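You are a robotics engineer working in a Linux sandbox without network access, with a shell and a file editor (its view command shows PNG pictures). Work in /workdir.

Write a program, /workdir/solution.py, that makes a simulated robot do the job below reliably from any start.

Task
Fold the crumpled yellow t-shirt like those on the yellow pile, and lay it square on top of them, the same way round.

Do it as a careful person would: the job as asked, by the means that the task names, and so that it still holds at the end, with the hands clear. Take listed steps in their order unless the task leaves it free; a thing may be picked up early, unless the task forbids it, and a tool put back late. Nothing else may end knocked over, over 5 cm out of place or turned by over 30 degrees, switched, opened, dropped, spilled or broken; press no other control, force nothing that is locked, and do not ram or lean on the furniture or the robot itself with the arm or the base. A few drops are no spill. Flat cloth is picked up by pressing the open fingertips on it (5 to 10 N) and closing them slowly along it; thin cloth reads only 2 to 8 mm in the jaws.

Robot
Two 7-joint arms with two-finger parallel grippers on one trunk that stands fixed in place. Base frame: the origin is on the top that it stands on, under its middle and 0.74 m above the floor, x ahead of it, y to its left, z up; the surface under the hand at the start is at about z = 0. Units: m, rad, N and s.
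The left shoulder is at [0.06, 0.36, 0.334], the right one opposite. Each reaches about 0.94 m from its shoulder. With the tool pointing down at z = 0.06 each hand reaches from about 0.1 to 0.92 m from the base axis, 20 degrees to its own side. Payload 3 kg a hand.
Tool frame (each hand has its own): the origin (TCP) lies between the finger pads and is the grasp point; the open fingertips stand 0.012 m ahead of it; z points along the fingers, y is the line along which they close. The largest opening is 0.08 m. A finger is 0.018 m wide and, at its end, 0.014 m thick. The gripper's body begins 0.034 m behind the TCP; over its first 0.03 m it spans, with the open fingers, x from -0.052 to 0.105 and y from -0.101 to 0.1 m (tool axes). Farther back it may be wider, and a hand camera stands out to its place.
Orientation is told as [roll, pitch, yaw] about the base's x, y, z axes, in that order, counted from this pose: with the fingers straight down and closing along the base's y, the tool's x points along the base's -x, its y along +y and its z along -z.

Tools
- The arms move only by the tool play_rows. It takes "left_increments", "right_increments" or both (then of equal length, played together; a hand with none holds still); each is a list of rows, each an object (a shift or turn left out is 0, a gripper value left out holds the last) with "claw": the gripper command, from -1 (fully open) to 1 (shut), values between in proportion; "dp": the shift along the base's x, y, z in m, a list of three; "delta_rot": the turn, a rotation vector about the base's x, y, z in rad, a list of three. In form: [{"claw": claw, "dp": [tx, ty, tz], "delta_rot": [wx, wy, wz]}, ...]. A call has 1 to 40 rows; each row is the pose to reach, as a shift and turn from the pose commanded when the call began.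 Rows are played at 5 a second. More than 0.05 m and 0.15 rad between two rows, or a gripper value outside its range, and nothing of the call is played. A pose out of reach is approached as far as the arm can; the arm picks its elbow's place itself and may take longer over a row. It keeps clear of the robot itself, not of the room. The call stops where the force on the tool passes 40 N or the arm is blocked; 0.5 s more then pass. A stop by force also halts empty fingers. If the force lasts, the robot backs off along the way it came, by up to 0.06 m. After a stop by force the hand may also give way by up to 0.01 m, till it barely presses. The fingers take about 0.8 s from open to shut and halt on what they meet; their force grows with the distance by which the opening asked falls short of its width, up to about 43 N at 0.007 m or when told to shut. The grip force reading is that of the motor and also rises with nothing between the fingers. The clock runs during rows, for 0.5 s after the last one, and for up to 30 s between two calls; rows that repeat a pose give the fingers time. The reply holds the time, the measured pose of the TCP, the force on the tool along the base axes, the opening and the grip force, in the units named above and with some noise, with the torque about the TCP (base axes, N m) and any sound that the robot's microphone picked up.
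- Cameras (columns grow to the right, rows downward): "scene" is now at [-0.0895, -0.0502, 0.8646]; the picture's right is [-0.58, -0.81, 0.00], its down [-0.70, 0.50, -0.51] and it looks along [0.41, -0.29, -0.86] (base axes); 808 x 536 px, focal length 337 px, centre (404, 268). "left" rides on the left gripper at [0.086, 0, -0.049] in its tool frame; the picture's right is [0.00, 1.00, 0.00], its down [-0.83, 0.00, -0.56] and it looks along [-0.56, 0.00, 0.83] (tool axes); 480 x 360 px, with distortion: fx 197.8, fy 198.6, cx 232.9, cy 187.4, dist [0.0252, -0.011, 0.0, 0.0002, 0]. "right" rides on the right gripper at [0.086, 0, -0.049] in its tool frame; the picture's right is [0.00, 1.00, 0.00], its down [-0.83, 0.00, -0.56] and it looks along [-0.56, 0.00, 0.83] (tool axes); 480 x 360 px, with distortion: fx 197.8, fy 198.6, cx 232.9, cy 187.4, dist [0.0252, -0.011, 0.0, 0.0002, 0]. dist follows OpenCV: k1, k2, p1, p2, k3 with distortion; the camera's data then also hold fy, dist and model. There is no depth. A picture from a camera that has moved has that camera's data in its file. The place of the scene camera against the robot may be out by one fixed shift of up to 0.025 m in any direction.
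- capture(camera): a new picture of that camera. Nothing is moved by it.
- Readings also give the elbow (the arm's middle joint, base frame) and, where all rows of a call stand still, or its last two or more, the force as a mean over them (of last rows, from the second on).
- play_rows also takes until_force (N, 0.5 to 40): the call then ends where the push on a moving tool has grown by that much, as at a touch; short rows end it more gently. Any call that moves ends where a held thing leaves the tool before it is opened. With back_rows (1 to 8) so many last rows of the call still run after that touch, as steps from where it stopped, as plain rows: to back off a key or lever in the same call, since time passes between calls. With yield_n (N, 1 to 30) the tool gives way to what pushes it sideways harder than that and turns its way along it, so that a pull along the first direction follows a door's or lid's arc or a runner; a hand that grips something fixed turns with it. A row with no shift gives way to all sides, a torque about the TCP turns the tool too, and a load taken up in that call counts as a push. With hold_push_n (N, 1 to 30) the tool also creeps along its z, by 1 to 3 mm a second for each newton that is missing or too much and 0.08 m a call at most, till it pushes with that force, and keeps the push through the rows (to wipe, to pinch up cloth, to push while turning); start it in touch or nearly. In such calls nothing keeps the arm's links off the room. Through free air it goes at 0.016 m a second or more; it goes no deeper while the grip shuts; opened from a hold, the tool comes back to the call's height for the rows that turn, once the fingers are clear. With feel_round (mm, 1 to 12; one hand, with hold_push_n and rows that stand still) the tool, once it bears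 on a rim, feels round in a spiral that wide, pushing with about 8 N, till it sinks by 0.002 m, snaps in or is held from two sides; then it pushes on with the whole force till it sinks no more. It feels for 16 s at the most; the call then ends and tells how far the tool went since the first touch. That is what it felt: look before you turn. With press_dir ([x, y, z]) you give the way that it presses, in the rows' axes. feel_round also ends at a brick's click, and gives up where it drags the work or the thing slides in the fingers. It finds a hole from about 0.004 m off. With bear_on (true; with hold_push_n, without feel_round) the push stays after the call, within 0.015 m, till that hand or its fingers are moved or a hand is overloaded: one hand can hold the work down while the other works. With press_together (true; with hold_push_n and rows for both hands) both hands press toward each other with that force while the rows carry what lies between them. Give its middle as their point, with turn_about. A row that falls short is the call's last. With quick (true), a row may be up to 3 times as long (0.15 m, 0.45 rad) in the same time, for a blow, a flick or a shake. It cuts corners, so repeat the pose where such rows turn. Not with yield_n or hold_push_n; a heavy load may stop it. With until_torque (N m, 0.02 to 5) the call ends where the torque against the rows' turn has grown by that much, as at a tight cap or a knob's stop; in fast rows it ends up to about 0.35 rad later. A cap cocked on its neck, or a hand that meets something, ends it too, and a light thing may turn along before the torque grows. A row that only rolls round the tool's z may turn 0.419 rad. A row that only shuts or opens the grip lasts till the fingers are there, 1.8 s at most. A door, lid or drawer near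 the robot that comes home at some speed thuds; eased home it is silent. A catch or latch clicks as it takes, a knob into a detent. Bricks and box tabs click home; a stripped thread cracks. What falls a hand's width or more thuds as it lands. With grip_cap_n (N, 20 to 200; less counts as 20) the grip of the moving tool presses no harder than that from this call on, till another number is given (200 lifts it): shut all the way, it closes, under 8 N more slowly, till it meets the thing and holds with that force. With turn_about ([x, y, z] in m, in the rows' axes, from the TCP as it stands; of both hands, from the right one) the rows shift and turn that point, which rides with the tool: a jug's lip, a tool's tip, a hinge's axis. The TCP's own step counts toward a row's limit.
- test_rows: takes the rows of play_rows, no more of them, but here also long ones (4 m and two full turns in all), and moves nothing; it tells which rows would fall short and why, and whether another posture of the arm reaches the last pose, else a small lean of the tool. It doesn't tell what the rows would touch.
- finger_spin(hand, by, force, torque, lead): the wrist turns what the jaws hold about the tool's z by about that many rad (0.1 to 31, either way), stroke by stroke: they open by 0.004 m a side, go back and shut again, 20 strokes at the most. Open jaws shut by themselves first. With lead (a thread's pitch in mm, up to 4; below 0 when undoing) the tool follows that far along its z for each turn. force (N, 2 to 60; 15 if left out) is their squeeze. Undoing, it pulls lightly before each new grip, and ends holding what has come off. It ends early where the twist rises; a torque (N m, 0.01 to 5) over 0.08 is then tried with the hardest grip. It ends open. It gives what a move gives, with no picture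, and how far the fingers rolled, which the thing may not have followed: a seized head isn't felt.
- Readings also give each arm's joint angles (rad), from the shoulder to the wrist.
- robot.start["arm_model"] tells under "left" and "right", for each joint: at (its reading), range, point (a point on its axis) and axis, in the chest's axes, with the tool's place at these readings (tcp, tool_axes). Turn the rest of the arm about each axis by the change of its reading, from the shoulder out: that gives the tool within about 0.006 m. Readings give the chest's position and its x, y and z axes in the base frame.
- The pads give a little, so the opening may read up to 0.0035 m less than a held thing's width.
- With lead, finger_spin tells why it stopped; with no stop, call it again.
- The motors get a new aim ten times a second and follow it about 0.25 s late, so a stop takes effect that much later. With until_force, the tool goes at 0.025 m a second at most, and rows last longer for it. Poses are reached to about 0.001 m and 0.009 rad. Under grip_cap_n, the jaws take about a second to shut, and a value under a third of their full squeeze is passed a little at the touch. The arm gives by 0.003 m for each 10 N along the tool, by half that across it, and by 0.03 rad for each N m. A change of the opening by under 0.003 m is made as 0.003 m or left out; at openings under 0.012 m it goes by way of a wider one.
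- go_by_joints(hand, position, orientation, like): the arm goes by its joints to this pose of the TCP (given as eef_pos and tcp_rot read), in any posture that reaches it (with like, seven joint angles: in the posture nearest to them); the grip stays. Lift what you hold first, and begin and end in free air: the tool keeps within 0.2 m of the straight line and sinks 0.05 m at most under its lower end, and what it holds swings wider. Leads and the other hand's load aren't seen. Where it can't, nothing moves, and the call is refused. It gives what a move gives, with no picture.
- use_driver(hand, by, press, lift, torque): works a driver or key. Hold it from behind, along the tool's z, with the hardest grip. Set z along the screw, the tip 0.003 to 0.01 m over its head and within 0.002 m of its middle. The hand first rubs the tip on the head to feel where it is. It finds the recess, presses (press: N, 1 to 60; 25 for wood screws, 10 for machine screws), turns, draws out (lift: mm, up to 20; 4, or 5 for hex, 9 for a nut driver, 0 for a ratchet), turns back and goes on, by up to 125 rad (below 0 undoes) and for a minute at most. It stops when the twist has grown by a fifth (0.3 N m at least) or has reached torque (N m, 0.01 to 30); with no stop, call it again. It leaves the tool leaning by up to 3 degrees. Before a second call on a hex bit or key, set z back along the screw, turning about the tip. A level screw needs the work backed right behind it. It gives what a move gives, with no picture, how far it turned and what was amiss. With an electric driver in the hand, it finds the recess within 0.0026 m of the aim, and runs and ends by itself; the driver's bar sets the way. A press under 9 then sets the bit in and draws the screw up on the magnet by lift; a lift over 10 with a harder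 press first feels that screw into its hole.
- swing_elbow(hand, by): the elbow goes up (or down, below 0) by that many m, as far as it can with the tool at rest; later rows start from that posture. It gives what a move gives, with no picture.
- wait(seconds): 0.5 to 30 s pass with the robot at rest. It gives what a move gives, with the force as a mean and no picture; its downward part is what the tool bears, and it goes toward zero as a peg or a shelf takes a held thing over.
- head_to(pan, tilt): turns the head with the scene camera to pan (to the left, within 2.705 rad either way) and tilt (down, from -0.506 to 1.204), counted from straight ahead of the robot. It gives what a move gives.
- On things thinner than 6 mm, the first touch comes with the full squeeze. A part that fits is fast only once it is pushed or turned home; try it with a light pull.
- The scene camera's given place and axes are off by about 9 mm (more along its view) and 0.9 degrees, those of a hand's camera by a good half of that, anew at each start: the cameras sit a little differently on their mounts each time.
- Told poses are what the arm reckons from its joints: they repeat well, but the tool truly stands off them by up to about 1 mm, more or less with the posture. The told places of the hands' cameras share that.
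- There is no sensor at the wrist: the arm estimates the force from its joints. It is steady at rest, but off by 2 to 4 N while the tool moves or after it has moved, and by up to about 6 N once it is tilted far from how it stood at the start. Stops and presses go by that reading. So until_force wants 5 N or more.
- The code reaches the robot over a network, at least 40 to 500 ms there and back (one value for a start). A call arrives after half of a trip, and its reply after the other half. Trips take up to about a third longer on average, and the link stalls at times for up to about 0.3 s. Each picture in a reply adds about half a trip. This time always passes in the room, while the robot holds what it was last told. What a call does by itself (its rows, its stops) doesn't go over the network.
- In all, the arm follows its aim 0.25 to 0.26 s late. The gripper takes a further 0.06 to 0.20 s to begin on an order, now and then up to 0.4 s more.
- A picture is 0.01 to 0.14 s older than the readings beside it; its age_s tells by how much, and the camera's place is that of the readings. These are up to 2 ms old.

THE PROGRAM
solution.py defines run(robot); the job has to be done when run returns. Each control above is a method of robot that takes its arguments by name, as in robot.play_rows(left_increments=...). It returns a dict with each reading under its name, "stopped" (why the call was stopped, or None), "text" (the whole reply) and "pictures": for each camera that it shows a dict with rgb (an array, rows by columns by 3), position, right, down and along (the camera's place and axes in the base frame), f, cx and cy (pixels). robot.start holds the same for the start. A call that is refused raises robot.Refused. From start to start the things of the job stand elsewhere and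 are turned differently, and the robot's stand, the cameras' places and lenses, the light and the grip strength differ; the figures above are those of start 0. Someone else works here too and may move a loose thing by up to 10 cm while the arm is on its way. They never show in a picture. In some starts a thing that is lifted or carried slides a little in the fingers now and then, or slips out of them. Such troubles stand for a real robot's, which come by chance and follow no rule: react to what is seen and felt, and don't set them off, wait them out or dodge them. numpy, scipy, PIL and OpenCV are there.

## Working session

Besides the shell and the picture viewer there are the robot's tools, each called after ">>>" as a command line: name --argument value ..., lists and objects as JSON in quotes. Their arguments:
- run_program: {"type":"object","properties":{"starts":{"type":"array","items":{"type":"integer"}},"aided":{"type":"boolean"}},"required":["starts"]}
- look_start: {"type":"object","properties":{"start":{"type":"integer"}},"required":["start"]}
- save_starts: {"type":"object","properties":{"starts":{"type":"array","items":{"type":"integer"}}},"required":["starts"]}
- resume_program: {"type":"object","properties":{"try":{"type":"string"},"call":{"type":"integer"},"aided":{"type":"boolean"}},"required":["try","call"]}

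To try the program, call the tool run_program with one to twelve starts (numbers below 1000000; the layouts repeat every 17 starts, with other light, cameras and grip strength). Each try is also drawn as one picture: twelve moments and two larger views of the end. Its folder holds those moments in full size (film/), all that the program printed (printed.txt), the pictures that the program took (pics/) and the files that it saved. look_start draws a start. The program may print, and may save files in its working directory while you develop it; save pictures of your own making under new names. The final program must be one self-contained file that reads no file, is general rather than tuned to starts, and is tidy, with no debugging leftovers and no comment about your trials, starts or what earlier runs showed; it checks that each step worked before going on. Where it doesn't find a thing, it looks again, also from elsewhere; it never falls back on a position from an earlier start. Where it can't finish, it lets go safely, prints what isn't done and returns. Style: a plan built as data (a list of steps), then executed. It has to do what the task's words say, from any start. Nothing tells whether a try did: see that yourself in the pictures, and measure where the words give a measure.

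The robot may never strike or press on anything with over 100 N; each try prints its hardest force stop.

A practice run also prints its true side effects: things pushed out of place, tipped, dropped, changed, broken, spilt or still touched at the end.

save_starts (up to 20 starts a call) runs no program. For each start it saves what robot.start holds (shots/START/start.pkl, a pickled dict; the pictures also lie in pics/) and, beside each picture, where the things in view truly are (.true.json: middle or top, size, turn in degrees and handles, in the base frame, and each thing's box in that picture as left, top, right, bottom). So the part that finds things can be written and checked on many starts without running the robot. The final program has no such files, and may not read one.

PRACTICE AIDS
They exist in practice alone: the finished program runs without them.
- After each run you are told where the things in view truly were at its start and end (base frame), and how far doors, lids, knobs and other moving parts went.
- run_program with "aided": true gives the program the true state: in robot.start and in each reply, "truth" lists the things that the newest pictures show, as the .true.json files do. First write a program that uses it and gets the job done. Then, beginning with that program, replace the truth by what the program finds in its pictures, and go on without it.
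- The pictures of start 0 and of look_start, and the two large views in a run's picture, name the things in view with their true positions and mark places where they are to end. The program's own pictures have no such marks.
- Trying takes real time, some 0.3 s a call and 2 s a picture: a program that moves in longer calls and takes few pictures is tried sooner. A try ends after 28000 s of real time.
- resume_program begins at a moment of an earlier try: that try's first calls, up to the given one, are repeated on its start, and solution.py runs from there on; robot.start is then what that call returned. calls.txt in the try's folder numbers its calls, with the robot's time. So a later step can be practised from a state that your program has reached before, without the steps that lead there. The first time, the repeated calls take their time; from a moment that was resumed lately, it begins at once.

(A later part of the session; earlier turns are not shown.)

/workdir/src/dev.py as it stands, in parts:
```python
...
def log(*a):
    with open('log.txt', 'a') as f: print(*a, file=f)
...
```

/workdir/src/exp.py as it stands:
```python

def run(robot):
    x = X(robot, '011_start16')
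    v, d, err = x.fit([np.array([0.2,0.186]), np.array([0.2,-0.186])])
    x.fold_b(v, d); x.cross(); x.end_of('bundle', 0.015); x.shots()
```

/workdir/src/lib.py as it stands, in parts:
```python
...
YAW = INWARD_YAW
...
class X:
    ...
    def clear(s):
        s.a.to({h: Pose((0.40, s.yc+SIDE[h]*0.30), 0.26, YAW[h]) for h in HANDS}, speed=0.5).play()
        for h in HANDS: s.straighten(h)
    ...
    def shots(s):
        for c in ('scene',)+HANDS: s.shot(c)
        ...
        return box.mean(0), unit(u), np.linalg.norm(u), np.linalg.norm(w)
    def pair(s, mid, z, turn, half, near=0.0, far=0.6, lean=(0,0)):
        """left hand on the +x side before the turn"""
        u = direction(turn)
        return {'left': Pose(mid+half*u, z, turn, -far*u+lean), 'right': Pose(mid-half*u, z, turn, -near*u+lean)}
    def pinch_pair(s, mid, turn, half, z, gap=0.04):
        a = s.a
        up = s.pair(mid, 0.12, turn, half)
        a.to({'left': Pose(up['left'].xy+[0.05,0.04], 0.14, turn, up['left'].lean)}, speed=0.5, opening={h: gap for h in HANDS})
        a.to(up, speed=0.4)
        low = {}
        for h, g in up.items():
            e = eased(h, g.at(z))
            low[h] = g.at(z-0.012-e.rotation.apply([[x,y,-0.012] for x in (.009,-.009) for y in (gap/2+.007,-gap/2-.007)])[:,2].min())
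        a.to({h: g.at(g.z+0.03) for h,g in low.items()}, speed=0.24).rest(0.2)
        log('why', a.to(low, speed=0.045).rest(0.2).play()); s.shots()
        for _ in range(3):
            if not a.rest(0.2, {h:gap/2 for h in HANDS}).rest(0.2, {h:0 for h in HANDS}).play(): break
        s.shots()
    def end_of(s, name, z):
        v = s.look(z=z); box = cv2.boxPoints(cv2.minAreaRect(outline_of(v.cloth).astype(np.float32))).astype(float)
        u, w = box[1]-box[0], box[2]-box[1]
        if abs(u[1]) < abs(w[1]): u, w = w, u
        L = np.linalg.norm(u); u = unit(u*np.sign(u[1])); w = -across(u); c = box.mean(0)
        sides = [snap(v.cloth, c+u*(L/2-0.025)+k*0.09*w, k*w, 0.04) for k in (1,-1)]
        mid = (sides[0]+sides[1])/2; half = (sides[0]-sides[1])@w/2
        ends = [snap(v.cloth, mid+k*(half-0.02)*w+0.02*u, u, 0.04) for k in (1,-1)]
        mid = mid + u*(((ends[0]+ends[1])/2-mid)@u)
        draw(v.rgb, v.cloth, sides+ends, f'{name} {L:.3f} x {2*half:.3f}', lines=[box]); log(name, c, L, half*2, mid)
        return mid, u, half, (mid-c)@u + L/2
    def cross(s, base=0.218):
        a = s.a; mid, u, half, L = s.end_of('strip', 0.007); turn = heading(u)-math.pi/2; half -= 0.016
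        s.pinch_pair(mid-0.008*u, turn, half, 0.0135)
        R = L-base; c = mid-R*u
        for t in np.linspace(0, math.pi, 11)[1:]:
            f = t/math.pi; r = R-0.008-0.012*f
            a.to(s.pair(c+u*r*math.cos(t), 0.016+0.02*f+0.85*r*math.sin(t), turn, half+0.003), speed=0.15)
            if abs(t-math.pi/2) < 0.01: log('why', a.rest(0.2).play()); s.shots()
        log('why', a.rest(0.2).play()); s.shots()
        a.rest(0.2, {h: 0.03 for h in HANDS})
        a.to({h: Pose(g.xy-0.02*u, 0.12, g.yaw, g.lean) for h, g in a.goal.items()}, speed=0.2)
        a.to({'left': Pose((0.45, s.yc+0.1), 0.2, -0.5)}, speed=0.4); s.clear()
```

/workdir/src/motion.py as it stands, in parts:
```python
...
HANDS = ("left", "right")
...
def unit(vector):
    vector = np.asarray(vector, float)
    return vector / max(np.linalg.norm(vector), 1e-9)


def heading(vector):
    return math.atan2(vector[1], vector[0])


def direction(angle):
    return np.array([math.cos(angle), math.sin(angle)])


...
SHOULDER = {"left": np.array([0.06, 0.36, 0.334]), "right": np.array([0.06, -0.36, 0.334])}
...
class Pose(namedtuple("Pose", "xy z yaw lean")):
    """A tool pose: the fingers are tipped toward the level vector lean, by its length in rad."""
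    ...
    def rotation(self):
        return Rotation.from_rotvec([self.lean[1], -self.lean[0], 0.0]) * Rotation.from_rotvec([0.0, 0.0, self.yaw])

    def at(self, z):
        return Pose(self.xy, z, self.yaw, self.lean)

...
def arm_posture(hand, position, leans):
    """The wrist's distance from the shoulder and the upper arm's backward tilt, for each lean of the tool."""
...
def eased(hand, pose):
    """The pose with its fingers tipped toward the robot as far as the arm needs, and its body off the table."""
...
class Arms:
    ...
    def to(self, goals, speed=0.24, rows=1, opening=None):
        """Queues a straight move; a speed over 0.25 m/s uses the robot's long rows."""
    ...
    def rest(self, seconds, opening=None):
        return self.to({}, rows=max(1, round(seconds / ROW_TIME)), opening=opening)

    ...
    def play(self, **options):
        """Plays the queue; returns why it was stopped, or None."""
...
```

```bash
cd /workdir && cat src/vision.py src/shirt.py src/dev.py; ls tools; cat build.sh
```

```text
# ---------------------------------------------------------------- pictures and maps

CELL = 0.002
MAP_LOW = np.array([-0.02, -0.80])
MAP_SHAPE = (320, 900)
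MAP_XY = MAP_LOW + CELL * np.stack(np.indices(MAP_SHAPE), axis=-1)


def disc(radius):
    size = 2 * round(radius / CELL) + 1
    return cv2.getStructuringElement(cv2.MORPH_ELLIPSE, (size, size))


def grow(mask, radius):
    return cv2.dilate(mask.astype(np.uint8), disc(radius)) > 0


def shrink(mask, radius):
    return cv2.erode(mask.astype(np.uint8), disc(radius)) > 0


def blobs(mask, least_area):
    """The connected parts of a mask, largest first."""
    count, labels, stats, _ = cv2.connectedComponentsWithStats(mask.astype(np.uint8))
    order = sorted(range(1, count), key=lambda k: -stats[k, cv2.CC_STAT_AREA])
    return [labels == k for k in order if stats[k, cv2.CC_STAT_AREA] * CELL ** 2 >= least_area]


def area_of(mask):
    return float(mask.sum()) * CELL ** 2


def paint(polygon):
    mask = np.zeros(MAP_SHAPE, np.uint8)
    cells = (np.asarray(polygon) - MAP_LOW) / CELL
    cv2.fillPoly(mask, [np.round(8 * cells[:, ::-1]).astype(np.int32)], 1, shift=3)
    return mask > 0


def sample(field, points):
    cells = (np.asarray(points) - MAP_LOW) / CELL
    return ndimage.map_coordinates(field, np.moveaxis(cells, -1, 0), order=1, mode="nearest")


def outline_of(mask):
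    contours, _ = cv2.findContours(mask.astype(np.uint8), cv2.RETR_EXTERNAL, cv2.CHAIN_APPROX_NONE)
    return MAP_LOW + CELL * max(contours, key=len)[:, 0, ::-1]


class View:
    """One picture with its camera; mount is the camera's error (shift, turn) in its own axes."""

    def __init__(self, name, picture, mount=np.zeros(6)):
        self.name, self.picture = name, picture
        told = np.column_stack([picture["right"], picture["down"], picture["along"]])
        self.axes = told @ Rotation.from_rotvec(mount[3:]).as_matrix()
        self.place = np.asarray(picture["position"], float) + told @ mount[:3]
        self.focal = np.array([picture["f"], picture.get("fy", picture["f"])])
        self.centre = np.array([picture["cx"], picture["cy"]])
        self.radial = picture.get("dist", [0.0, 0.0])[:2]

    def swell(self, ray):
        square = np.minimum((ray ** 2).sum(-1, keepdims=True), 3.0)
        return 1.0 + self.radial[0] * square + self.radial[1] * square ** 2

    def pixels(self, xy, z):
        local = (xy - self.place[:2]) @ self.axes[:2] + (z - self.place[2]) * self.axes[2]
        ray = local[..., :2] / np.maximum(local[..., 2:], 1e-3)
        return self.centre + self.focal * ray * self.swell(ray)

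    def ground(self, pixels, z):
        seen = ray = (pixels - self.centre) / self.focal
        for _ in range(3):
            ray = seen / self.swell(ray)
        sight = ray @ self.axes[:, :2].T + self.axes[:, 2]
        return self.place[:2] + sight[..., :2] * (z - self.place[2]) / sight[..., 2:]

    def map(self, z):
        """The picture redrawn from above on a level plane."""
        return Colours(self.picture["rgb"], self.pixels(MAP_XY, z))


def chroma(rgb):
    log = np.log(rgb + 8.0)
    return log[..., 0] - log[..., 1], log[..., 2] - log[..., 1], log.mean(-1)


class Colours:
    """A picture sampled at a grid of pixels and sorted by colour, measured against the table's blue."""

    def __init__(self, rgb, pixels):
        rgb = cv2.GaussianBlur(rgb.astype(np.float32), (0, 0), 0.6)
        red, blue, _ = chroma(rgb[::3, ::3])
        bluish = (blue - red > 0.25) & (blue > 0.1)
        usable = bluish.sum() > 200
        table_red, table_blue = (np.median(red[bluish]), np.median(blue[bluish])) if usable else (-0.18, 0.25)
        pixels = pixels.astype(np.float32)
        self.seen = ((pixels > 1) & (pixels < np.array(rgb.shape[1::-1]) - 2)).all(-1)
        self.rgb = cv2.remap(rgb, pixels[..., 0], pixels[..., 1], cv2.INTER_LINEAR)
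        red, blue, self.light = chroma(self.rgb)
        red, blue = red - table_red, blue - table_blue
        off_grey = red + 0.7 * blue
        self.table = self.seen & (np.abs(off_grey) < 0.08) & (blue > -0.11)
        self.yellow = self.seen & (blue < -0.5) & (red > 0.08) & (off_grey < -0.11)
        self.sun = self.seen & (red > 0.7) & (blue < -0.6)
        self.sea = self.seen & (off_grey < -0.11) & (red < 0.03) & (blue > -0.3)
        self.floor = self.seen & (off_grey > 0.12) & (blue > -0.58)
        self.cloth = self.seen & ((off_grey < -0.11) | (blue < -0.7) & (red > 0.3))

    def grain(self):
        """The table's fine mottling, and where it is clearly visible."""
        weight = shrink(cv2.medianBlur(self.table.astype(np.uint8), 5), 0.008).astype(np.float32)

        def smooth(sigma):
            return cv2.GaussianBlur(self.light * weight, (0, 0), sigma) / (cv2.GaussianBlur(weight, (0, 0), sigma) + 1e-4)

        return np.clip(smooth(1.2) - smooth(4.0), -0.012, 0.012) * weight, weight


def match_grain(first, second, reach):
    """Pairs of map points at which two maps show the same patch of table."""
    (grain_a, weight_a), (grain_b, weight_b) = first, second
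    half, pairs = 22, []
    edge = half + reach
    grain_b = np.pad(grain_b, edge)
    cover = cv2.blur(weight_a * weight_b, (2 * half + 1, 2 * half + 1))
    for i in range(half, MAP_SHAPE[0] - half, half):
        for j in range(half, MAP_SHAPE[1] - half, half):
            if cover[i, j] < 0.7:
                continue
            score = cv2.matchTemplate(grain_b[i:i + 2 * edge + 1, j:j + 2 * edge + 1],
                                      grain_a[i - half:i + half + 1, j - half:j + half + 1], cv2.TM_CCOEFF_NORMED)
            r, c = np.unravel_index(score.argmax(), score.shape)
            if score[r, c] < 0.35 or not (0 < r < 2 * reach and 0 < c < 2 * reach):
                continue
            fine = [0.5 * (before - after) / (before - 2 * peak + after - 1e-9)
                    for before, peak, after in (score[r - 1:r + 2, c], score[r, c - 1:c + 2])]
            pairs.append([MAP_XY[i, j], MAP_XY[i, j] + CELL * (np.array([r, c]) + fine - reach)])
    return np.array(pairs).reshape(-1, 2, 2)


def calibrate(shots):
    """Finds the mount errors under which all pictures show the table's grain at the same places."""
    names = ("scene",) + HANDS
    spread = np.array([[0.015] * 3 + [0.012] * 3] + [[0.004] * 3 + [0.007] * 3] * 2)
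    mounts = np.zeros((3, 6))

    def views_for(values):
        return [View(name, picture, values[names.index(name)]) for name, picture in shots]

    def gaps(values, matches):
        views = views_for(values)
        return np.concatenate([views[a].ground(pixels_a, 0.0) - views[b].ground(pixels_b, 0.0)
                               for a, b, pixels_a, pixels_b in matches])

    def misfit(scaled, matches, slack):
        gap = gaps(scaled.reshape(3, 6) * spread, matches) / slack
        return np.concatenate([(gap / np.sqrt(1.0 + (gap ** 2).sum(1, keepdims=True) / 4.0)).ravel(), scaled])

    agreeing = 0
    for reach, slacks in ((30, (0.02, 0.008, 0.003)), (5, (0.0015,))):
        views = views_for(mounts)
        grains = [view.map(0.0).grain() for view in views]
        matches = []
        for b in range(len(views)):
            for a in range(b):
                if views[a].name != "scene" or views[b].name != "scene":
                    pairs = match_grain(grains[a], grains[b], reach)
                    matches.append((a, b, views[a].pixels(pairs[:, 0], 0.0), views[b].pixels(pairs[:, 1], 0.0)))
        for slack in slacks:
            mounts = spread * optimize.least_squares(misfit, (mounts / spread).ravel(), args=(matches, slack),
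                                                     max_nfev=15).x.reshape(3, 6)
        agreeing = int((np.linalg.norm(gaps(mounts, matches), axis=1) < 0.003).sum())
    return dict(zip(names, mounts)), agreeing


# ---------------------------------------------------------------- the shirt's cut

# Points of the flat shirt are (down from the neck line, across from the middle), in m.
HALF_CUT = [(0.010, 0.0), (0.0, 0.054), (0.055, 0.155), (0.115, 0.250), (0.197, 0.203), (0.182, 0.158), (0.420, 0.152)]
CUT = np.array(HALF_CUT + [(down, -side) for down, side in HALF_CUT[:0:-1]])
CUT_LOW, CUT_CELL = np.array([-0.2, -0.45]), 0.001


def cut_distances():
    inside = np.zeros((820, 900), np.uint8)
    cv2.fillPoly(inside, [np.round((CUT - CUT_LOW) / CUT_CELL)[:, ::-1].astype(np.int32)], 1)
    return CUT_CELL * (ndimage.distance_transform_edt(1 - inside) - ndimage.distance_transform_edt(inside))


CUT_DISTANCE = cut_distances()


def outside_cut(points):
    """How far points of the shirt's plane lie outside its outline; below 0 inside."""
    cells = np.moveaxis((points - CUT_LOW) / CUT_CELL, -1, 0)
    return ndimage.map_coordinates(CUT_DISTANCE, cells, order=1, mode="nearest")


def along_outline(polygon, step):
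    ends = np.roll(polygon, -1, axis=0)
    return np.vstack([np.linspace(a, b, max(1, round(np.linalg.norm(b - a) / step)), endpoint=False)
                      for a, b in zip(polygon, ends)])


class Drape:
    """The shirt lying doubled: its crease as (x, y, heading) on the table and as (down, across, heading) in the cut.

    On the table the cloth lies to the left of the crease."""

    def __init__(self, values):
        self.values = np.asarray(values, float)
        self.table_axes, self.cut_axes = (np.array([direction(angle), across(direction(angle))]) for angle in self.values[2::3])

    def in_crease(self, points):
        """Points of the cut as (along the crease, to its left)."""
        return (np.asarray(points) - self.values[3:5]) @ self.cut_axes.T

    def on_table(self, points):
        local = self.in_crease(points)
        return self.values[:2] + np.stack([local[..., 0], np.abs(local[..., 1])], -1) @ self.table_axes

    def in_cut(self, xy, half):
        return self.values[3:5] + ((xy - self.values[:2]) @ self.table_axes.T * [1.0, half]) @ self.cut_axes

    def outside(self, xy):
        within = np.minimum(outside_cut(self.in_cut(xy, 1.0)), outside_cut(self.in_cut(xy, -1.0)))
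        return np.maximum(within, (self.values[:2] - xy) @ self.table_axes[1])


def fit_drape(cloth, bare, ends):
    """The drape with its crease near two points that best explains cloth and bare table, and its mean error in m."""
    middle, along, span = (ends[0] + ends[1]) / 2, unit(ends[0] - ends[1]), np.linalg.norm(ends[0] - ends[1])
    along = along * np.sign((MAP_XY[cloth].mean(0) - middle) @ across(along))
    rim = MAP_XY[cloth & ~shrink(cloth, CELL) & grow(bare, 0.008)]
    known = ((cloth | bare) & grow(cloth, 0.12))[::4, ::4]
    xy, covered = MAP_XY[::4, ::4][known], cloth[::4, ::4][known]

    def drape_for(values):
        return Drape([*(middle + values[0] * across(along)), heading(along) + values[1], *values[2:]])

    def mismatch(values):
        return np.count_nonzero((drape_for(values).outside(xy) < 0) != covered)

    def gaps(values):
        drape = drape_for(values)
        outside = drape.outside(xy)
        return np.concatenate([drape.outside(rim), np.where((outside < 0) != covered, outside, 0.0)])

    edge = along_outline(CUT, 0.02)
    guesses = [np.array([0.0, 0.0, *((a + b) / 2), heading(a - b) + turn])
               for a in edge[edge[:, 1] >= 0] for b in edge for turn in (0.0, math.pi)
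               if -0.005 < np.linalg.norm(a - b) - span < 0.06]
    if not guesses or len(rim) < 50:
        return None, math.inf
    best = min((optimize.least_squares(gaps, guess, loss="soft_l1", f_scale=0.004, x_scale=[1, 5, 1, 1, 5], max_nfev=25)
                for guess in sorted(guesses, key=mismatch)[:8]), key=lambda result: result.cost)
    return drape_for(best.x), float(np.abs(best.fun).sum() / len(rim))


import os, re, pickle
START = int(re.search(r'start(\d+)', os.getcwd()).group(1)) if 'start' in os.getcwd() else -1
def log(*a):
    with open('log.txt', 'a') as f: print(*a, file=f)
class Log:
    """development wrapper"""
    def __init__(self, robot):
        self._r = robot; self.start = robot.start; self.Refused = robot.Refused; self.t0 = time.time(); self.n = 0
        self.truth = robot.start.get('truth')
    def shirt(self):
        return [t for t in self.truth if 'own_corners' in t][0]
    def __getattr__(self, name):
        f = getattr(self._r, name)
        def g(**kw):
            res = f(**kw); self.n += 1
            s = f"#{self.n} {name} {kw.get('camera','')} real {time.time()-self.t0:.0f} clock {res.get('clock')} {res.get('stopped') or ''}"
            if 'clock' in res:
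                for h in HANDS:
                    if name != 'play_rows' or h + '_increments' in kw:
                        s += f"\n      {h[0]} {res[h+'_eef_pos']} {res[h+'_tcp_rot']} F{res[h+'_ft_force']} w{res[h+'_width']} g{res[h+'_gripper_force']}"
                        s += f"\n        q{h[0]} {res[h+'_joint angles']}"
                extra = [l for l in res['text'].split('\n') if not l.startswith(('left', 'right', 'chest', 'clock', 'head'))]
                if extra: s += '\n      ' + str(extra)
            if res.get('truth'):
                if any('own_corners' in t for t in res['truth']):
                    self.truth = res['truth']; t = self.shirt()
                    if 'clock' in res: s += f"\n      T {t['own_corners']} neck {t['neck']} open {t['lies_open']} top {t['top_z']}"
            log(s)
            return res
        return g
_dbg = [0]
def draw(rgb, mask=None, pts=(), name='', lines=()):
    im = np.clip(rgb, 0, 255).astype(np.uint8)[..., ::-1].copy()
    if mask is not None:
        im[mask & ~shrink(mask, CELL)] = (255, 0, 255)
    for l in lines:
        cv2.polylines(im, [np.round((np.asarray(l) - MAP_LOW) / CELL)[:, ::-1].astype(np.int32)], True, (0, 255, 0), 1)
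    for p in pts:
        cv2.circle(im, tuple(int(v) for v in ((np.asarray(p) - MAP_LOW) / CELL)[::-1]), 3, (0, 0, 255), -1)
    im = im[::-1, ::-1].copy()
    cv2.putText(im, f'{START}/{_dbg[0]} {name}', (200, 14), 0, .5, (0, 255, 255))
    cv2.imwrite(f'dbg{_dbg[0]:02d}.png', im); _dbg[0] += 1
dbg.py
fake.py
kin.py
lg.sh
qdata.py
show.py
t_cal.py
t_fit.py
vis.py
zoom.py
cd /workdir && cat src/motion.py src/vision.py src/shirt.py src/dev.py src/lib.py src/exp.py > solution.py
```

```bash
cd /workdir && cat runs/016_start16/calls.txt | cut -c1-200 | tail -30; sh tools/lg.sh 016_start16 | tail -60; cat tools/dbg.py tools/show.py tools/zoom.py tools/lg.sh tools/fake.py
```

```text
32 49.3 s capture
33 51.7 s play_rows
34 53.0 s go_by_joints
35 54.2 s go_by_joints
36 54.3 s capture
37 58.5 s play_rows
38 59.9 s play_rows
39 62.3 s play_rows
40 63.9 s play_rows
41 68.9 s play_rows
42 71.7 s play_rows
43 72.9 s go_by_joints
44 73.0 s capture
45 79.0 s play_rows
46 79.0 s capture
47 79.1 s capture
48 79.2 s capture
49 85.4 s play_rows
50 85.5 s capture
51 85.6 s capture
52 85.7 s capture
53 88.5 s play_rows
54 88.6 s capture
55 88.7 s capture
56 88.8 s capture
57 93.1 s play_rows
58 93.2 s capture
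59 93.3 s capture
60 93.4 s capture
61 94.8 s play_rows
fit 0.004332226615806352 [[0.397, 0.094], [0.025, 0.076]] sun 0.0 sea 0.0
hem [0.44269158 0.18891438] tip [ 0.528 -0.122] edge 0.504
#2 play_rows  real 4 clock 58.5 
      r [0.5205, -0.122, 0.0073] [0.998, 0.0, 1.569] F[-0.3, -0.6, -1.6] w0.0506 g0.1
#3 play_rows  real 8 clock 59.9 
      r [0.5206, -0.1219, 0.0098] [1.002, -0.002, 1.569] F[-2.8, -1.1, 4.4] w0.0026 g27.9
#4 play_rows  real 18 clock 62.3 
      l [0.4372, 0.1886, 0.0147] [-0.007, 0.0, -1.578] F[-1.4, -1.2, 5.4] w0.0405 g0.0
#5 play_rows  real 24 clock 63.9 
      l [0.4373, 0.1887, 0.0149] [0.002, -0.002, -1.578] F[-1.3, 0.1, 7.9] w0.0022 g28.2
R {'left': np.float64(0.05652479697991514), 'right': np.float64(0.14186758885928724)}
#6 play_rows  real 44 clock 68.9 
      l [0.3376, 0.1889, 0.0259] [0.113, -0.002, -1.571] F[-0.7, -3.2, 1.9] w0.0022 g28.0
      r [0.264, -0.1219, 0.0259] [-0.026, 0.001, 1.569] F[-1.5, -1.1, 0.8] w0.0024 g28.0
#7 play_rows  real 51 clock 71.7 
      l [0.3994, 0.2998, 0.2593] [0.0, -0.004, -1.572] F[0.8, -1.4, 0.5] w0.0304 g0.1
      r [0.3993, -0.3004, 0.2601] [0.002, -0.003, 1.571] F[-0.2, -0.5, -0.5] w0.0295 g0.0
#8 go_by_joints  real 51 clock 72.9 
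      l [0.3996, 0.2997, 0.2595] [0.002, 0.0, -1.573] F[-1.9, -1.0, 1.4] w0.0304 g0.0
      r [0.3993, -0.3003, 0.26] [0.0, 0.0, 1.57] F[0.2, -0.8, -0.2] w0.0295 g0.1
strip [0.29340148 0.00511175] 0.4203186461596813 0.1855000000000001 [0.29450188 0.21177556]
#10 play_rows  real 58 clock 79.0 
      l [0.3708, 0.2022, 0.0185] [-0.009, 0.599, -0.023] F[-3.2, 2.3, 12.6] w0.04 g0.0
      r [0.2169, 0.2048, 0.0163] [-0.003, -0.002, -0.01] F[-0.6, -2.0, 6.3] w0.0398 g1.0
why None
#14 play_rows  real 85 clock 85.4 
      l [0.3719, 0.2014, 0.0188] [-0.009, 0.592, -0.016] F[-1.6, -1.0, 10.7] w0.0044 g7.8
      r [0.2172, 0.2055, 0.0163] [-0.003, -0.005, -0.011] F[-1.0, -1.8, 6.3] w0.004 g6.1
#18 play_rows  real 99 clock 88.5 
      l [0.3706, 0.0115, 0.1826] [-0.004, 0.595, -0.014] F[-1.8, 1.8, 1.5] w0.0037 g5.0
      r [0.2117, 0.0143, 0.1832] [-0.003, -0.004, -0.011] F[0.3, -0.3, -0.7] w0.0031 g3.1
why None
#22 play_rows  real 118 clock 93.1 stopped in row 10 (left hand): the arm was blocked (arm near the other arm); the commanded pose is now the measured one
      l [0.3687, -0.1377, 0.1153] [0.0, 0.601, -0.016] F[-2.7, 0.3, 0.8] w0.0035 g5.1
      r [0.2098, -0.1361, 0.1168] [-0.007, 0.435, -0.017] F[0.8, -1.1, -1.0] w0.0031 g3.6
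      ['stops so far: 2, the hardest at 40 N', 'stopped in row 10 (left hand): the arm was blocked (arm near the other arm); the commanded pose is now the measured one']
why stopped in row 10 (left hand): the arm was blocked (arm near the other arm); the commanded pose is now the measured one
#26 play_rows  real 129 clock 94.8 
      l [0.3691, -0.1374, 0.1158] [0.0, 0.599, -0.015] F[-2.0, 1.0, 0.9] w0.0297 g0.1
      r [0.2089, -0.1452, 0.1193] [-0.005, 0.475, -0.016] F[0.4, -0.3, -1.5] w0.0301 g0.0
import sys,glob
sys.path.insert(0,'/workdir/tools')
from vis import *
import re
n=int(sys.argv[1]); only=[int(x) for x in sys.argv[2].split(',')] if len(sys.argv)>2 and sys.argv[2]!='-' else None
lo=int(sys.argv[3]) if len(sys.argv)>3 else 0; hi=int(sys.argv[4]) if len(sys.argv)>4 else 999
runs=sorted(glob.glob(f'/workdir/runs/{n:03d}_*'),key=lambda r:int(re.search(r'start(\d+)',r).group(1)))
ims=[]
for r in runs:
    if only and int(re.search(r'start(\d+)',r).group(1)) not in only: continue
    fs=sorted(glob.glob(r+'/dbg*.png'))[lo:hi]
    for f in fs:
        im=cv2.imread(f)
        if im.shape[1]==900:
            t=im[:20,195:575].copy(); im=im[:270,335:715].copy(); im[-20:]=t
        ims.append(im)
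im=tile(ims,max(1,min(len(ims),1900//max(i.shape[1] for i in ims))))
cv2.imwrite('/workdir/pics/o.png',im)
import sys,glob,re
sys.path.insert(0,'/workdir/tools')
from vis import *
run=sorted(glob.glob(f'/workdir/runs/{int(sys.argv[1]):03d}_*'))[0]
fs=sorted(glob.glob(run+'/pics/*.png'))
lo=int(sys.argv[2]) if len(sys.argv)>2 else 1; hi=int(sys.argv[3]) if len(sys.argv)>3 else 9999
fs=[f for f in fs if lo<=int(f.split('/')[-1][:3])<=hi]
ims=[]
for f in fs:
    im=cv2.imread(f)
    im=im[90:390,200:600] if "scene" in f else im; im=cv2.resize(im,(480,360),interpolation=cv2.INTER_AREA if 'scene' in f else cv2.INTER_CUBIC)
    cv2.putText(im,f.split('/')[-1],(5,20),0,.6,(0,255,255),2); ims.append(im)
cv2.imwrite('/workdir/pics/o.png',tile(ims,4)); print([f.split('/')[-1] for f in fs])
# zoom.py MOUNTRUN z xlo xhi ylo yhi png...  -> calibrated top views with a grid
import sys,pickle,glob; sys.path.insert(0,'/workdir/tools')
from vis import *
exec(open('/workdir/src/motion.py').read()); exec(open('/workdir/src/vision.py').read())
def top(png,mounts,z,xr,yr,res=0.001):
    n=png[:-4].split('_')[-1]; pic=load(png); v=View(n,pic,mounts[n])
    xs=np.arange(xr[1],xr[0],-res); ys=np.arange(yr[1],yr[0],-res)
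    uv=v.pixels(np.stack(np.meshgrid(xs,ys,indexing='ij'),-1),z).astype(np.float32)
    im=cv2.remap(np.ascontiguousarray(pic['rgb'][...,::-1]),uv[...,0],uv[...,1],cv2.INTER_CUBIC); o=im.copy()
    for x in np.arange(np.ceil(xr[0]*20),np.floor(xr[1]*20)+1)/20:
        r=int(round((xr[1]-x)/res)); cv2.line(o,(0,r),(im.shape[1],r),(255,255,255),1)
        for I in (im,o): cv2.putText(I,f'{x:.2f}',(2,r-2),0,.4,(255,255,255))
    for y in np.arange(np.ceil(yr[0]*20),np.floor(yr[1]*20)+1)/20:
        c=int(round((yr[1]-y)/res)); cv2.line(o,(c,0),(c,im.shape[0]),(255,255,255),1)
        for I in (im,o): cv2.putText(I,f'{y:.2f}',(c+2,12),0,.35,(255,255,255))
    im=cv2.addWeighted(im,.85,o,.15,0); cv2.putText(im,'/'.join(png.split('/')[-3::2]),(40,im.shape[0]-8),0,.5,(0,255,255))
    return im
if __name__=='__main__':
    a=sys.argv; z,x0,x1,y0,y1=map(float,a[2:7])
    ims=[top(p,pickle.load(open((f'/workdir/runs/{a[1]}' if a[1]!='-' else p.split('/pics')[0])+'/mounts.pkl','rb')),z,(x0,x1),(y0,y1)) for p in a[7:]]
    im=tile(ims,min(len(ims),max(1,1900//ims[0].shape[1])))
    cv2.imwrite('/workdir/pics/o.png',im)
grep -v " T \[" /workdir/runs/$1/log.txt | grep -v "  q[lr] " | grep -v "^#.*capture" | grep -v "\['stops so far[^']*'\]" | cut -c1-220
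# dry run of solution.py against a kinematic dummy: checks row limits and code paths
import sys,pickle,os,numpy as np,glob
sys.path.insert(0,'/workdir/tools')
from vis import load
from scipy.spatial.transform import Rotation as R
class Fake:
    class Refused(Exception): pass
    def __init__(s,run):
        n=int(run.split('start')[1]); s.start=pickle.load(open(f'/workdir/shots/{n%17}/start.pkl','rb')); s.st={k:v for k,v in s.start.items() if k!='pictures'}
        s.pics={c:[f for f in sorted(glob.glob(run+f'/pics/*_{c}.png'))[1:]] for c in('scene','left','right')}; s.st['clock']=0.
    def head_to(s,**k): return dict(s.st)
    def wait(s,**k): return dict(s.st)
    def go_by_joints(s,hand,position,orientation,like=None):
        s.st[hand+'_eef_pos']=list(position); s.st[hand+'_tcp_rot']=list(orientation); return dict(s.st)
    def capture(s,camera):
        l=s.pics[camera]; f=l.pop(0) if len(l)>1 else l[0]
        return dict(pictures={camera:load(f)},stopped=None,text='')
    def play_rows(s,quick=False,**k):
        for h in('left','right'):
            rows=k.get(h+'_increments')
            if not rows: continue
            assert len(rows)<=40
            p=np.zeros(3); r=R.identity(); m=3 if quick else 1
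            for x in rows:
                q=R.from_rotvec(x['delta_rot']); assert np.linalg.norm(x['dp']-p)<=.05*m,(h,x,p); assert (q*r.inv()).magnitude()<=.15*m,(h,x,(q*r.inv()).magnitude())
                p=np.array(x['dp']); r=q
                if 'claw' in x: s.st[h+'_width']=max(.003,.04*(1-x['claw']))
            s.st[h+'_eef_pos']=list(np.round(s.st[h+'_eef_pos']+p,6)); s.st[h+'_tcp_rot']=list(np.round((r*R.from_euler('xyz',s.st[h+'_tcp_rot'])).as_euler('xyz'),6))
            s.st[h+'_ft_force']=[0,0,max(0,(0.016-s.st[h+'_eef_pos'][2])*3000)]
            n=len(rows)
        s.st['clock']+=.2*n+.5
        return dict(s.st)
if __name__=='__main__':
    run=sys.argv[1]; d='/tmp/fake_start'+run.split('start')[1]; os.makedirs(d,exist_ok=True); os.chdir(d); os.system('rm -f *')
    import runpy; f=Fake('/workdir/runs/'+run); runpy.run_path('/workdir/solution.py')['run'](f); print('ok clock',f.st['clock'])
```

```bash
cd /workdir && ls runs/016_start16 runs/016_start16/pics; cat tools/kin.py; cat start0/pics/000_scene.json | head -50; ls shots | head -30; cat shots/16/pics/*scene*.true.json
```

```text
runs/016_start16:
calls.txt
dbg00.png
film
film.png
log.txt
mounts.pkl
pics
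printed.txt
solution.py
survey.pkl

runs/016_start16/pics:
045_scene.json
045_scene.png
055_scene.json
055_scene.png
058_scene.json
058_scene.png
059_left.json
059_left.png
060_right.json
060_right.png
063_scene.json
063_scene.png
064_left.json
064_left.png
065_right.json
065_right.png
067_scene.json
067_scene.png
068_left.json
068_left.png
069_right.json
069_right.png
071_scene.json
071_scene.png
072_left.json
072_left.png
073_right.json
073_right.png
import pickle, numpy as np
from scipy.spatial.transform import Rotation as R
AM=pickle.load(open('/workdir/shots/0/start.pkl','rb'))['arm_model']
def fk(h,q):
    m=AM[h]; P=np.array(m['point']+[m['tcp']]); A=np.array(m['axis'])
    for i in range(7):
        r=R.from_rotvec(A[i]/np.linalg.norm(A[i])*(q[i]-m['at'][i])); P[i+1:]=P[i]+r.apply(P[i+1:]-P[i]); 
        if i<6: A[i+1:]=r.apply(A[i+1:])
    return P+[0,0,.334]
if __name__=='__main__':
    np.set_printoptions(precision=3,suppress=True)
    print(fk('left',[2.738, 1.052, -1.587, 3.03, 1.489, 1.066, -1.838]))
    print(fk('right',[0.305, -0.735, -0.113, 2.869, -0.087, 1.007, -1.304]))
{"position": [-0.0895, -0.0502, 0.8646], "right": [-0.5801, -0.8146, 0.0], "down": [-0.7014, 0.4995, -0.5085], "along": [0.4142, -0.295, -0.861], "f": 336.6, "cx": 404.0, "cy": 268.0, "age_s": 0.027}0
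1
10
11
12
13
14
15
16
2
3
4
5
6
7
8
9
{"time_s": 0.0, "things": [{"name": "yellow t-shirt", "centre": [0.262, 0.241, 0.026], "corners": [[0.368, 0.19, 0.005], [0.335, 0.31, 0.031], [0.177, 0.345, 0.007], [0.213, 0.137, 0.008]], "top_z": 0.073, "own_corners": [[0.245, 0.25, 0.001], [0.271, 0.188, 0.001], [0.288, 0.149, 0.005], [0.207, 0.323, 0.001]], "lies_open": 0.24, "neck": [0.247, 0.127, 0.001], "box": [381, 222, 483, 300]}, {"name": "folded yellow t-shirt", "centre": [0.305, 0.655, 0.031], "size": [0.189, 0.229, 0.021], "yaw": 91.0, "tilt": 0, "foot_top_z": [0.021, 0.042], "box": [298, 135, 362, 195]}, {"name": "folded yellow t-shirt", "centre": [0.295, 0.651, 0.01], "size": [0.189, 0.229, 0.021], "yaw": 89.0, "tilt": 0, "foot_top_z": [-0.002, 0.022], "box": [331, 162, 364, 196]}]}
```

```bash
cd /workdir && cat > /tmp/r.py <<'EOF'
exec(open('/workdir/src/motion.py').read())
for x,z in ((0.2,0.27),(0.3,0.17),(0.405,0.07)):
  for y in (0.38,0.42,0.44,0.46,0.48):
    d=unit(np.array([x,y])-SHOULDER['right'][:2])
    a=np.arange(0,1.3,0.15)
    print(x,z,y,arm_posture('right',np.array([x,y,z]),np.outer(a,d))[0].round(3), arm_posture('right',np.array([x,y,z]),np.outer(a,[0,1]))[0].round(3))
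for y in (0.28,0.433,0.533,0.6,0.7):
  for x,z in ((0.19,0.27),(0.25,0.2),(0.3,0.15)):
    print(x,y,z,eased('left',Pose((x,y),z,1.57,(0,-0.6))).lean, eased('left',Pose((x,y),z,1.57,(0,-0.3))).lean)
for l in (0,0.3,0.4,0.5,0.6): print(l, eased('right',Pose((0.21,-0.19),0.04,0,(0,-l))), eased('right',Pose((0.21,-0.136),0.116,0,(0,-l))).lean)
EOF
python3 /tmp/r.py
```

```text
0.2 0.27 0.38 [0.68  0.648 0.617 0.59  0.567 0.548 0.536 0.531 0.599] [0.68  0.648 0.618 0.592 0.569 0.551 0.542 0.548 0.567]
0.2 0.27 0.42 [0.719 0.686 0.656 0.629 0.606 0.588 0.576 0.57  0.638] [0.719 0.687 0.657 0.63  0.608 0.59  0.58  0.584 0.603]
0.2 0.27 0.44 [0.738 0.706 0.676 0.648 0.625 0.607 0.595 0.59  0.658] [0.738 0.706 0.677 0.65  0.627 0.61  0.599 0.602 0.621]
0.2 0.27 0.46 [0.757 0.725 0.695 0.668 0.645 0.627 0.615 0.61  0.677] [0.757 0.726 0.696 0.669 0.647 0.629 0.619 0.62  0.64 ]
0.2 0.27 0.48 [0.777 0.745 0.715 0.687 0.665 0.647 0.635 0.629 0.697] [0.777 0.745 0.715 0.689 0.666 0.649 0.638 0.638 0.658]
0.3 0.17 0.38 [0.691 0.661 0.633 0.609 0.59  0.577 0.571 0.642 0.617] [0.691 0.662 0.636 0.613 0.595 0.584 0.583 0.589 0.591]
0.3 0.17 0.42 [0.729 0.699 0.671 0.647 0.628 0.615 0.608 0.608 0.655] [0.729 0.7   0.674 0.651 0.633 0.621 0.618 0.625 0.628]
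0.3 0.17 0.44 [0.748 0.718 0.69  0.666 0.647 0.634 0.627 0.627 0.674] [0.748 0.719 0.693 0.67  0.652 0.64  0.636 0.642 0.646]
0.3 0.17 0.46 [0.768 0.737 0.709 0.685 0.666 0.653 0.646 0.646 0.693] [0.768 0.738 0.712 0.689 0.671 0.658 0.655 0.66  0.665]
0.3 0.17 0.48 [0.787 0.756 0.728 0.705 0.685 0.672 0.665 0.665 0.713] [0.787 0.757 0.731 0.708 0.689 0.677 0.673 0.678 0.684]
0.405 0.07 0.38 [0.731 0.702 0.678 0.657 0.643 0.635 0.633 0.686 0.664] [0.731 0.705 0.683 0.665 0.652 0.645 0.645 0.646 0.645]
0.405 0.07 0.42 [0.767 0.739 0.714 0.693 0.679 0.67  0.668 0.722 0.7  ] [0.767 0.741 0.718 0.7   0.686 0.679 0.679 0.68  0.679]
0.405 0.07 0.44 [0.785 0.757 0.732 0.711 0.697 0.688 0.686 0.74  0.718] [0.785 0.759 0.736 0.718 0.704 0.697 0.696 0.698 0.697]
0.405 0.07 0.46 [0.804 0.775 0.75  0.73  0.715 0.706 0.703 0.759 0.736] [0.804 0.777 0.754 0.735 0.722 0.714 0.713 0.715 0.714]
0.405 0.07 0.48 [0.822 0.793 0.768 0.748 0.733 0.723 0.721 0.777 0.755] [0.822 0.796 0.772 0.753 0.739 0.731 0.73  0.732 0.732]
0.19 0.28 0.27 [-0.925 -0.6  ] [-0.96 -0.3 ]
0.25 0.28 0.2 [-0.61 -0.6 ] [-0.595 -0.3  ]
0.3 0.28 0.15 [-0.395 -0.6  ] [-0.41 -0.3 ]
0.19 0.433 0.27 [-0.675 -0.6  ] [-0.85 -0.3 ]
0.25 0.433 0.2 [-0.255 -0.6  ] [-0.43 -0.3 ]
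0.3 0.433 0.15 [-0.09 -0.6 ] [-0.275 -0.3  ]
0.19 0.533 0.27 [-0.215 -0.6  ] [-0.585 -0.3  ]
0.25 0.533 0.2 [ 0.  -0.6] [-0.09 -0.3 ]
0.3 0.533 0.15 [ 0.  -0.6] [ 0.  -0.3]
0.19 0.6 0.27 [ 0.  -0.6] [-0.24 -0.3 ]
0.25 0.6 0.2 [ 0.  -0.6] [ 0.  -0.3]
0.3 0.6 0.15 [ 0.  -0.6] [ 0.  -0.3]
0.19 0.7 0.27 [ 0.  -0.6] [ 0.  -0.3]
0.25 0.7 0.2 [ 0.  -0.6] [ 0.  -0.3]
0.3 0.7 0.15 [ 0.  -0.6] [ 0.  -0.3]
0 Pose(xy=array([ 0.21, -0.19]), z=0.04, yaw=0.0, lean=array([-0.55,  0.  ])) [-0.435  0.   ]
0.3 Pose(xy=array([ 0.21, -0.19]), z=0.04, yaw=0.0, lean=array([-0.325, -0.3  ])) [-0.07 -0.3 ]
0.4 Pose(xy=array([ 0.21, -0.19]), z=0.04, yaw=0.0, lean=array([-0.205, -0.4  ])) [ 0.  -0.4]
0.5 Pose(xy=array([ 0.21, -0.19]), z=0.04, yaw=0.0, lean=array([-0.04, -0.5 ])) [ 0.  -0.5]
0.6 Pose(xy=array([ 0.21, -0.19]), z=0.04, yaw=0.0, lean=array([ 0. , -0.6])) [ 0.  -0.6]
```

```bash
cd /workdir && python3 - <<'EOF'
s=open('src/lib.py').read()
i=s.index("    def pair(s, mid")
j=s.index("    def end_of(")
new_pair='''    def pair(s, mid, z, turn, half, near=0.0, far=0.6, lean=(0,0)):
        """left hand on the +x side before the turn"""
        u = direction(turn)
        return {'left': Pose(mid+half*u, z, turn, -far*u+lean), 'right': Pose(mid-half*u, z, turn, -near*u+lean)}
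    def pinch_pair(s, mid, turn, half, z, gap=0.04):
        a = s.a
        up = s.pair(mid, 0.12, turn, half)
        a.to({'left': Pose(up['left'].xy+[0.05,0.04], 0.14, turn, up['left'].lean)}, speed=0.5, opening={h: gap for h in HANDS})
        a.to(up, speed=0.4)
        low = {}
        for h, g in up.items():
            e = eased(h, g.at(z))
            low[h] = g.at(z-0.012-e.rotation.apply([[x,y,-0.012] for x in (.009,-.009) for y in (gap/2+.007,-gap/2-.007)])[:,2].min())
        a.to({h: g.at(g.z+0.03) for h,g in low.items()}, speed=0.24).rest(0.2)
        log('why', a.to(low, speed=0.045).rest(0.2).play()); s.shots()
        for _ in range(3):
            if not a.rest(0.2, {h:gap/2 for h in HANDS}).rest(0.2, {h:0 for h in HANDS}).play(): break
        s.shots()
    def transfer(s, z=0.017):
        a = s.a; mid, u, half, L = s.end_of('bundle', 0.012); turn = heading(u)-math.pi/2; half -= 0.016
        mid = mid-0.008*u
        s.pinch_pair(mid, turn, half, z, gap=0.05)
        hang = L-0.008; half += 0.003; top = 0.042
        a.to(s.pair(mid-0.06*u, 0.12, turn, half), speed=0.15).to(s.pair(mid-0.08*u, hang+top+0.03, turn, half), speed=0.2).rest(0.2)
        log('why', a.play()); s.shots()
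        y = min(s.pc[1], 0.45-0.003+half); x1 = s.pc[0]+0.1145-0.01; x0 = x1-hang-0.015
        def held(xy, z, turn):
            u = direction(turn); extra = np.zeros(2)
            near = -np.clip((xy[1]-half-0.30)/0.2, 0, 0.75); far = 0.6+0.7*near
            p = s.pair(xy, z, turn, half, near, far)
            extra = eased('left', p['left']).lean - p['left'].lean
            return s.pair(xy, z, turn, half, near, far, extra)
        start = mid-0.08*u
        for f in (0.25,0.5,0.75,1.0):
            xy = start + f*(np.array([x0,y])-start) + [0.06*math.sin(math.pi*f), 0]
            a.to(held(xy, hang+top+0.03, turn+min(1,1.33*f)*(math.pi/2-turn)), speed=0.2)
        log('why', a.rest(1.0).play()); s.shots()
        a.to(held(np.array([x0,y]), hang+top+0.005, math.pi/2), speed=0.1)
        for f in (0.2,0.4,0.6,0.8,1.0):
            a.to(held(np.array([x0+f*(x1-x0),y]), top+0.025+(1-f)*(hang-0.02), math.pi/2), speed=0.12)
            if f == 0.4: log('why', a.play()); s.shots()
        log('why', a.rest(0.2).play()); s.shots()
        a.rest(0.4, {h: 0.035 for h in HANDS})
        a.to({'left': Pose(a.goal['left'].xy+[0.01,0], 0.14, a.goal['left'].yaw, a.goal['left'].lean),
              'right': Pose(a.goal['right'].xy+[0.01,-0.01], 0.14, a.goal['right'].yaw, a.goal['right'].lean)}, speed=0.2)
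        a.to({'right': Pose((0.40, -0.1), 0.26, YAW['right'])}, speed=0.5)
        a.to({'left': Pose((0.40, s.pc[1]-0.05), 0.32, 0, (-0.4,0))}, speed=0.5).rest(0.4)
        log('why', a.play()); s.shots()
'''
s=s[:i]+new_pair+s[j:]
i=s.index("        for t in np.linspace(0, math.pi, 11)[1:]:")
s=s[:i]+'''        for t in np.linspace(0, math.pi, 11)[1:]:
            f = t/math.pi; r = R-0.008-0.012*f; g = max(0, 2*f-1)
            p = s.pair(c+u*r*math.cos(t), 0.016+0.027*f+0.85*r*math.sin(t), turn, half+0.003, lean=g*np.array([-0.15,-0.2]))
            p['right'] = p['right']._replace(lean=p['right'].lean+g*np.array([0,-0.25]))
            a.to(p, speed=0.15)
        log('why', a.rest(0.2).play()); s.shots()
        a.rest(0.2, {h: 0.03 for h in HANDS})
        a.to({h: Pose(g.xy-0.02*u, 0.12, g.yaw, g.lean) for h, g in a.goal.items()}, speed=0.2)
        a.to({'left': Pose((0.45, s.yc+0.1), 0.2, -0.5)}, speed=0.4); s.clear()
'''
open('src/lib.py','w').write(s)
open('src/exp.py','w').write('''
def run(robot):
    x = X(robot, '011_start16')
    x.cross(); x.transfer()
''')
EOF
sh build.sh
```

```text
(no output)
```

>>> resume_program --try "016_start16" --call 43 --aided true

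```text
start 16: the program ran to its end; ended at 136 s after 43 calls; force stops 0; side effects: none; picture: runs/017_start16/film.png
truly, at the start (base frame, m): yellow t-shirt middle [0.262, 0.241, 0.026], its own corners (two of the hem, then the upper outer ends) [[0.245, 0.25, 0.001], [0.271, 0.188, 0.001], [0.288, 0.149, 0.005], [0.207, 0.323, 0.001]], the middle of its top edge [0.247, 0.127, 0.001], 24% lying open; folded yellow t-shirt middle [0.305, 0.655, 0.031], turned 91.0 degrees; folded yellow t-shirt middle [0.295, 0.651, 0.01], turned 89.0 degrees
truly, at the end (base frame, m): yellow t-shirt middle [0.347, 0.536, 0.034], its own corners (two of the hem, then the upper outer ends) [[0.287, 0.407, 0.029], [0.246, 0.604, 0.049], [0.291, 0.547, 0.016], [0.297, 0.539, 0.017]], the middle of its top edge [0.229, 0.523, 0.011], 30% lying open; folded yellow t-shirt middle [0.305, 0.655, 0.031], turned 91.0 degrees; folded yellow t-shirt middle [0.295, 0.651, 0.01], turned 89.0 degrees
```

```bash
cd /workdir && sh tools/lg.sh 017_start16; python3 tools/show.py 17
```

```text
strip [0.29336775 0.00513244] 0.4203039641744393 0.18650000000000005 [0.29431901 0.21178964]
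#2 play_rows  real 7 clock 79.0 
      l [0.3722, 0.2025, 0.0186] [-0.012, 0.598, -0.025] F[-3.6, 2.1, 8.4] w0.04 g0.1
      r [0.2169, 0.2052, 0.0162] [-0.005, -0.002, -0.012] F[-0.5, -2.3, 7.2] w0.0398 g0.3
why None
#6 play_rows  real 37 clock 85.4 
      l [0.3725, 0.2029, 0.0191] [-0.009, 0.59, -0.017] F[-2.2, 0.1, 8.3] w0.0035 g12.8
      r [0.2172, 0.2057, 0.0164] [0.0, -0.004, -0.011] F[-1.1, -0.9, 6.0] w0.0033 g9.4
#10 play_rows  real 75 clock 90.5 
      l [0.3695, -0.1669, 0.0428] [-0.245, 0.737, -0.105] F[-3.4, 1.6, -0.8] w0.0033 g11.8
      r [0.2093, -0.1651, 0.0428] [-0.456, 0.136, -0.045] F[-0.8, -0.6, 0.5] w0.0029 g7.6
why None
#14 play_rows  real 98 clock 95.4 
      l [0.3997, 0.3007, 0.2601] [-0.002, -0.009, -1.574] F[-1.7, -1.3, -0.1] w0.0304 g0.1
      r [0.4007, -0.3006, 0.2601] [0.0, -0.004, 1.572] F[-1.6, -1.1, -0.1] w0.0299 g0.1
bundle [ 0.29140541 -0.10343242] 0.20949069034815124 0.20000000000000007 [ 0.2988413  -0.00421407]
#16 play_rows  real 111 clock 101.5 
      l [0.3827, -0.0188, 0.0206] [-0.007, 0.593, -0.082] F[-1.3, 1.8, 3.5] w0.0502 g0.0
      r [0.2148, -0.0057, 0.0194] [-0.007, -0.002, -0.08] F[-1.6, -4.2, 10.7] w0.0502 g0.6
why None
#20 play_rows  real 165 clock 112.4 
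      l [0.3823, -0.0191, 0.0204] [0.0, 0.593, -0.079] F[-0.6, 0.8, 4.0] w0.0081 g8.4
      r [0.2145, -0.0049, 0.02] [-0.003, -0.004, -0.078] F[-1.9, -2.8, 11.5] w0.0077 g17.0
#24 play_rows  real 191 clock 116.1 
      l [0.3783, -0.0985, 0.2683] [0.0, 0.593, -0.077] F[-4.5, 0.8, 0.6] w0.0079 g7.4
      r [0.2053, -0.0851, 0.2683] [-0.032, 0.337, -0.082] F[0.6, 0.0, 0.3] w0.0066 g13.5
why None
#28 play_rows  real 234 clock 123.9 stopped in row 29 (left hand): the arm was blocked (arm near the other arm); the commanded pose is now the measured one
      l [0.2121, 0.5915, 0.2684] [0.347, 0.181, 1.6] F[-2.9, -0.9, 0.2] w0.0073 g5.5
      r [0.212, 0.4177, 0.2673] [0.37, -0.569, 1.464] F[-0.5, -0.1, 1.3] w0.0051 g27.5
      ['stops so far: 2, the hardest at 40 N', 'stopped in row 29 (left hand): the arm was blocked (arm near the other arm); the commanded pose is now the measured one']
why stopped in row 29 (left hand): the arm was blocked (arm near the other arm); the commanded pose is now the measured one
#32 play_rows  real 242 clock 125.0 stopped in row 2 (left hand): the arm was blocked (arm near the other arm); the commanded pose is now the measured one
      l [0.2124, 0.5911, 0.2683] [0.347, 0.181, 1.6] F[1.0, -1.4, -0.3] w0.0073 g5.3
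      r [0.2123, 0.4175, 0.2673] [0.368, -0.567, 1.463] F[-0.7, -0.9, 0.1] w0.0051 g27.9
      ['stops so far: 3, the hardest at 40 N', 'stopped in row 2 (left hand): the arm was blocked (arm near the other arm); the commanded pose is now the measured one']
why stopped in row 2 (left hand): the arm was blocked (arm near the other arm); the commanded pose is now the measured one
#36 play_rows  real 276 clock 129.3 
      l [0.4102, 0.6214, 0.0672] [0.007, 0.088, 1.572] F[-2.4, -3.3, 3.5] w0.0079 g7.9
      r [0.4116, 0.447, 0.0673] [0.004, -0.738, 1.569] F[0.6, 0.1, 1.1] w0.0051 g27.7
why None
#40 play_rows  real 294 clock 135.2 
      l [0.3998, 0.6036, 0.3198] [0.005, 0.403, 0.002] F[-0.8, 1.3, 0.5] w0.035 g0.1
      r [0.4002, -0.1005, 0.2604] [0.0, -0.003, 1.572] F[-0.2, -1.1, -0.1] w0.035 g0.0
why None
['057_scene.png', '060_scene.png', '061_left.png', '062_right.png', '065_scene.png', '066_left.png', '067_right.png', '070_scene.png', '071_left.png', '072_right.png', '074_scene.png', '077_scene.png', '078_left.png', '079_right.png', '082_scene.png', '083_left.png', '084_right.png', '086_scene.png', '087_left.png', '088_right.png', '091_scene.png', '092_left.png', '093_right.png', '095_scene.png', '096_left.png', '097_right.png', '099_scene.png', '100_left.png', '101_right.png', '103_scene.png', '104_left.png', '105_right.png']
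```

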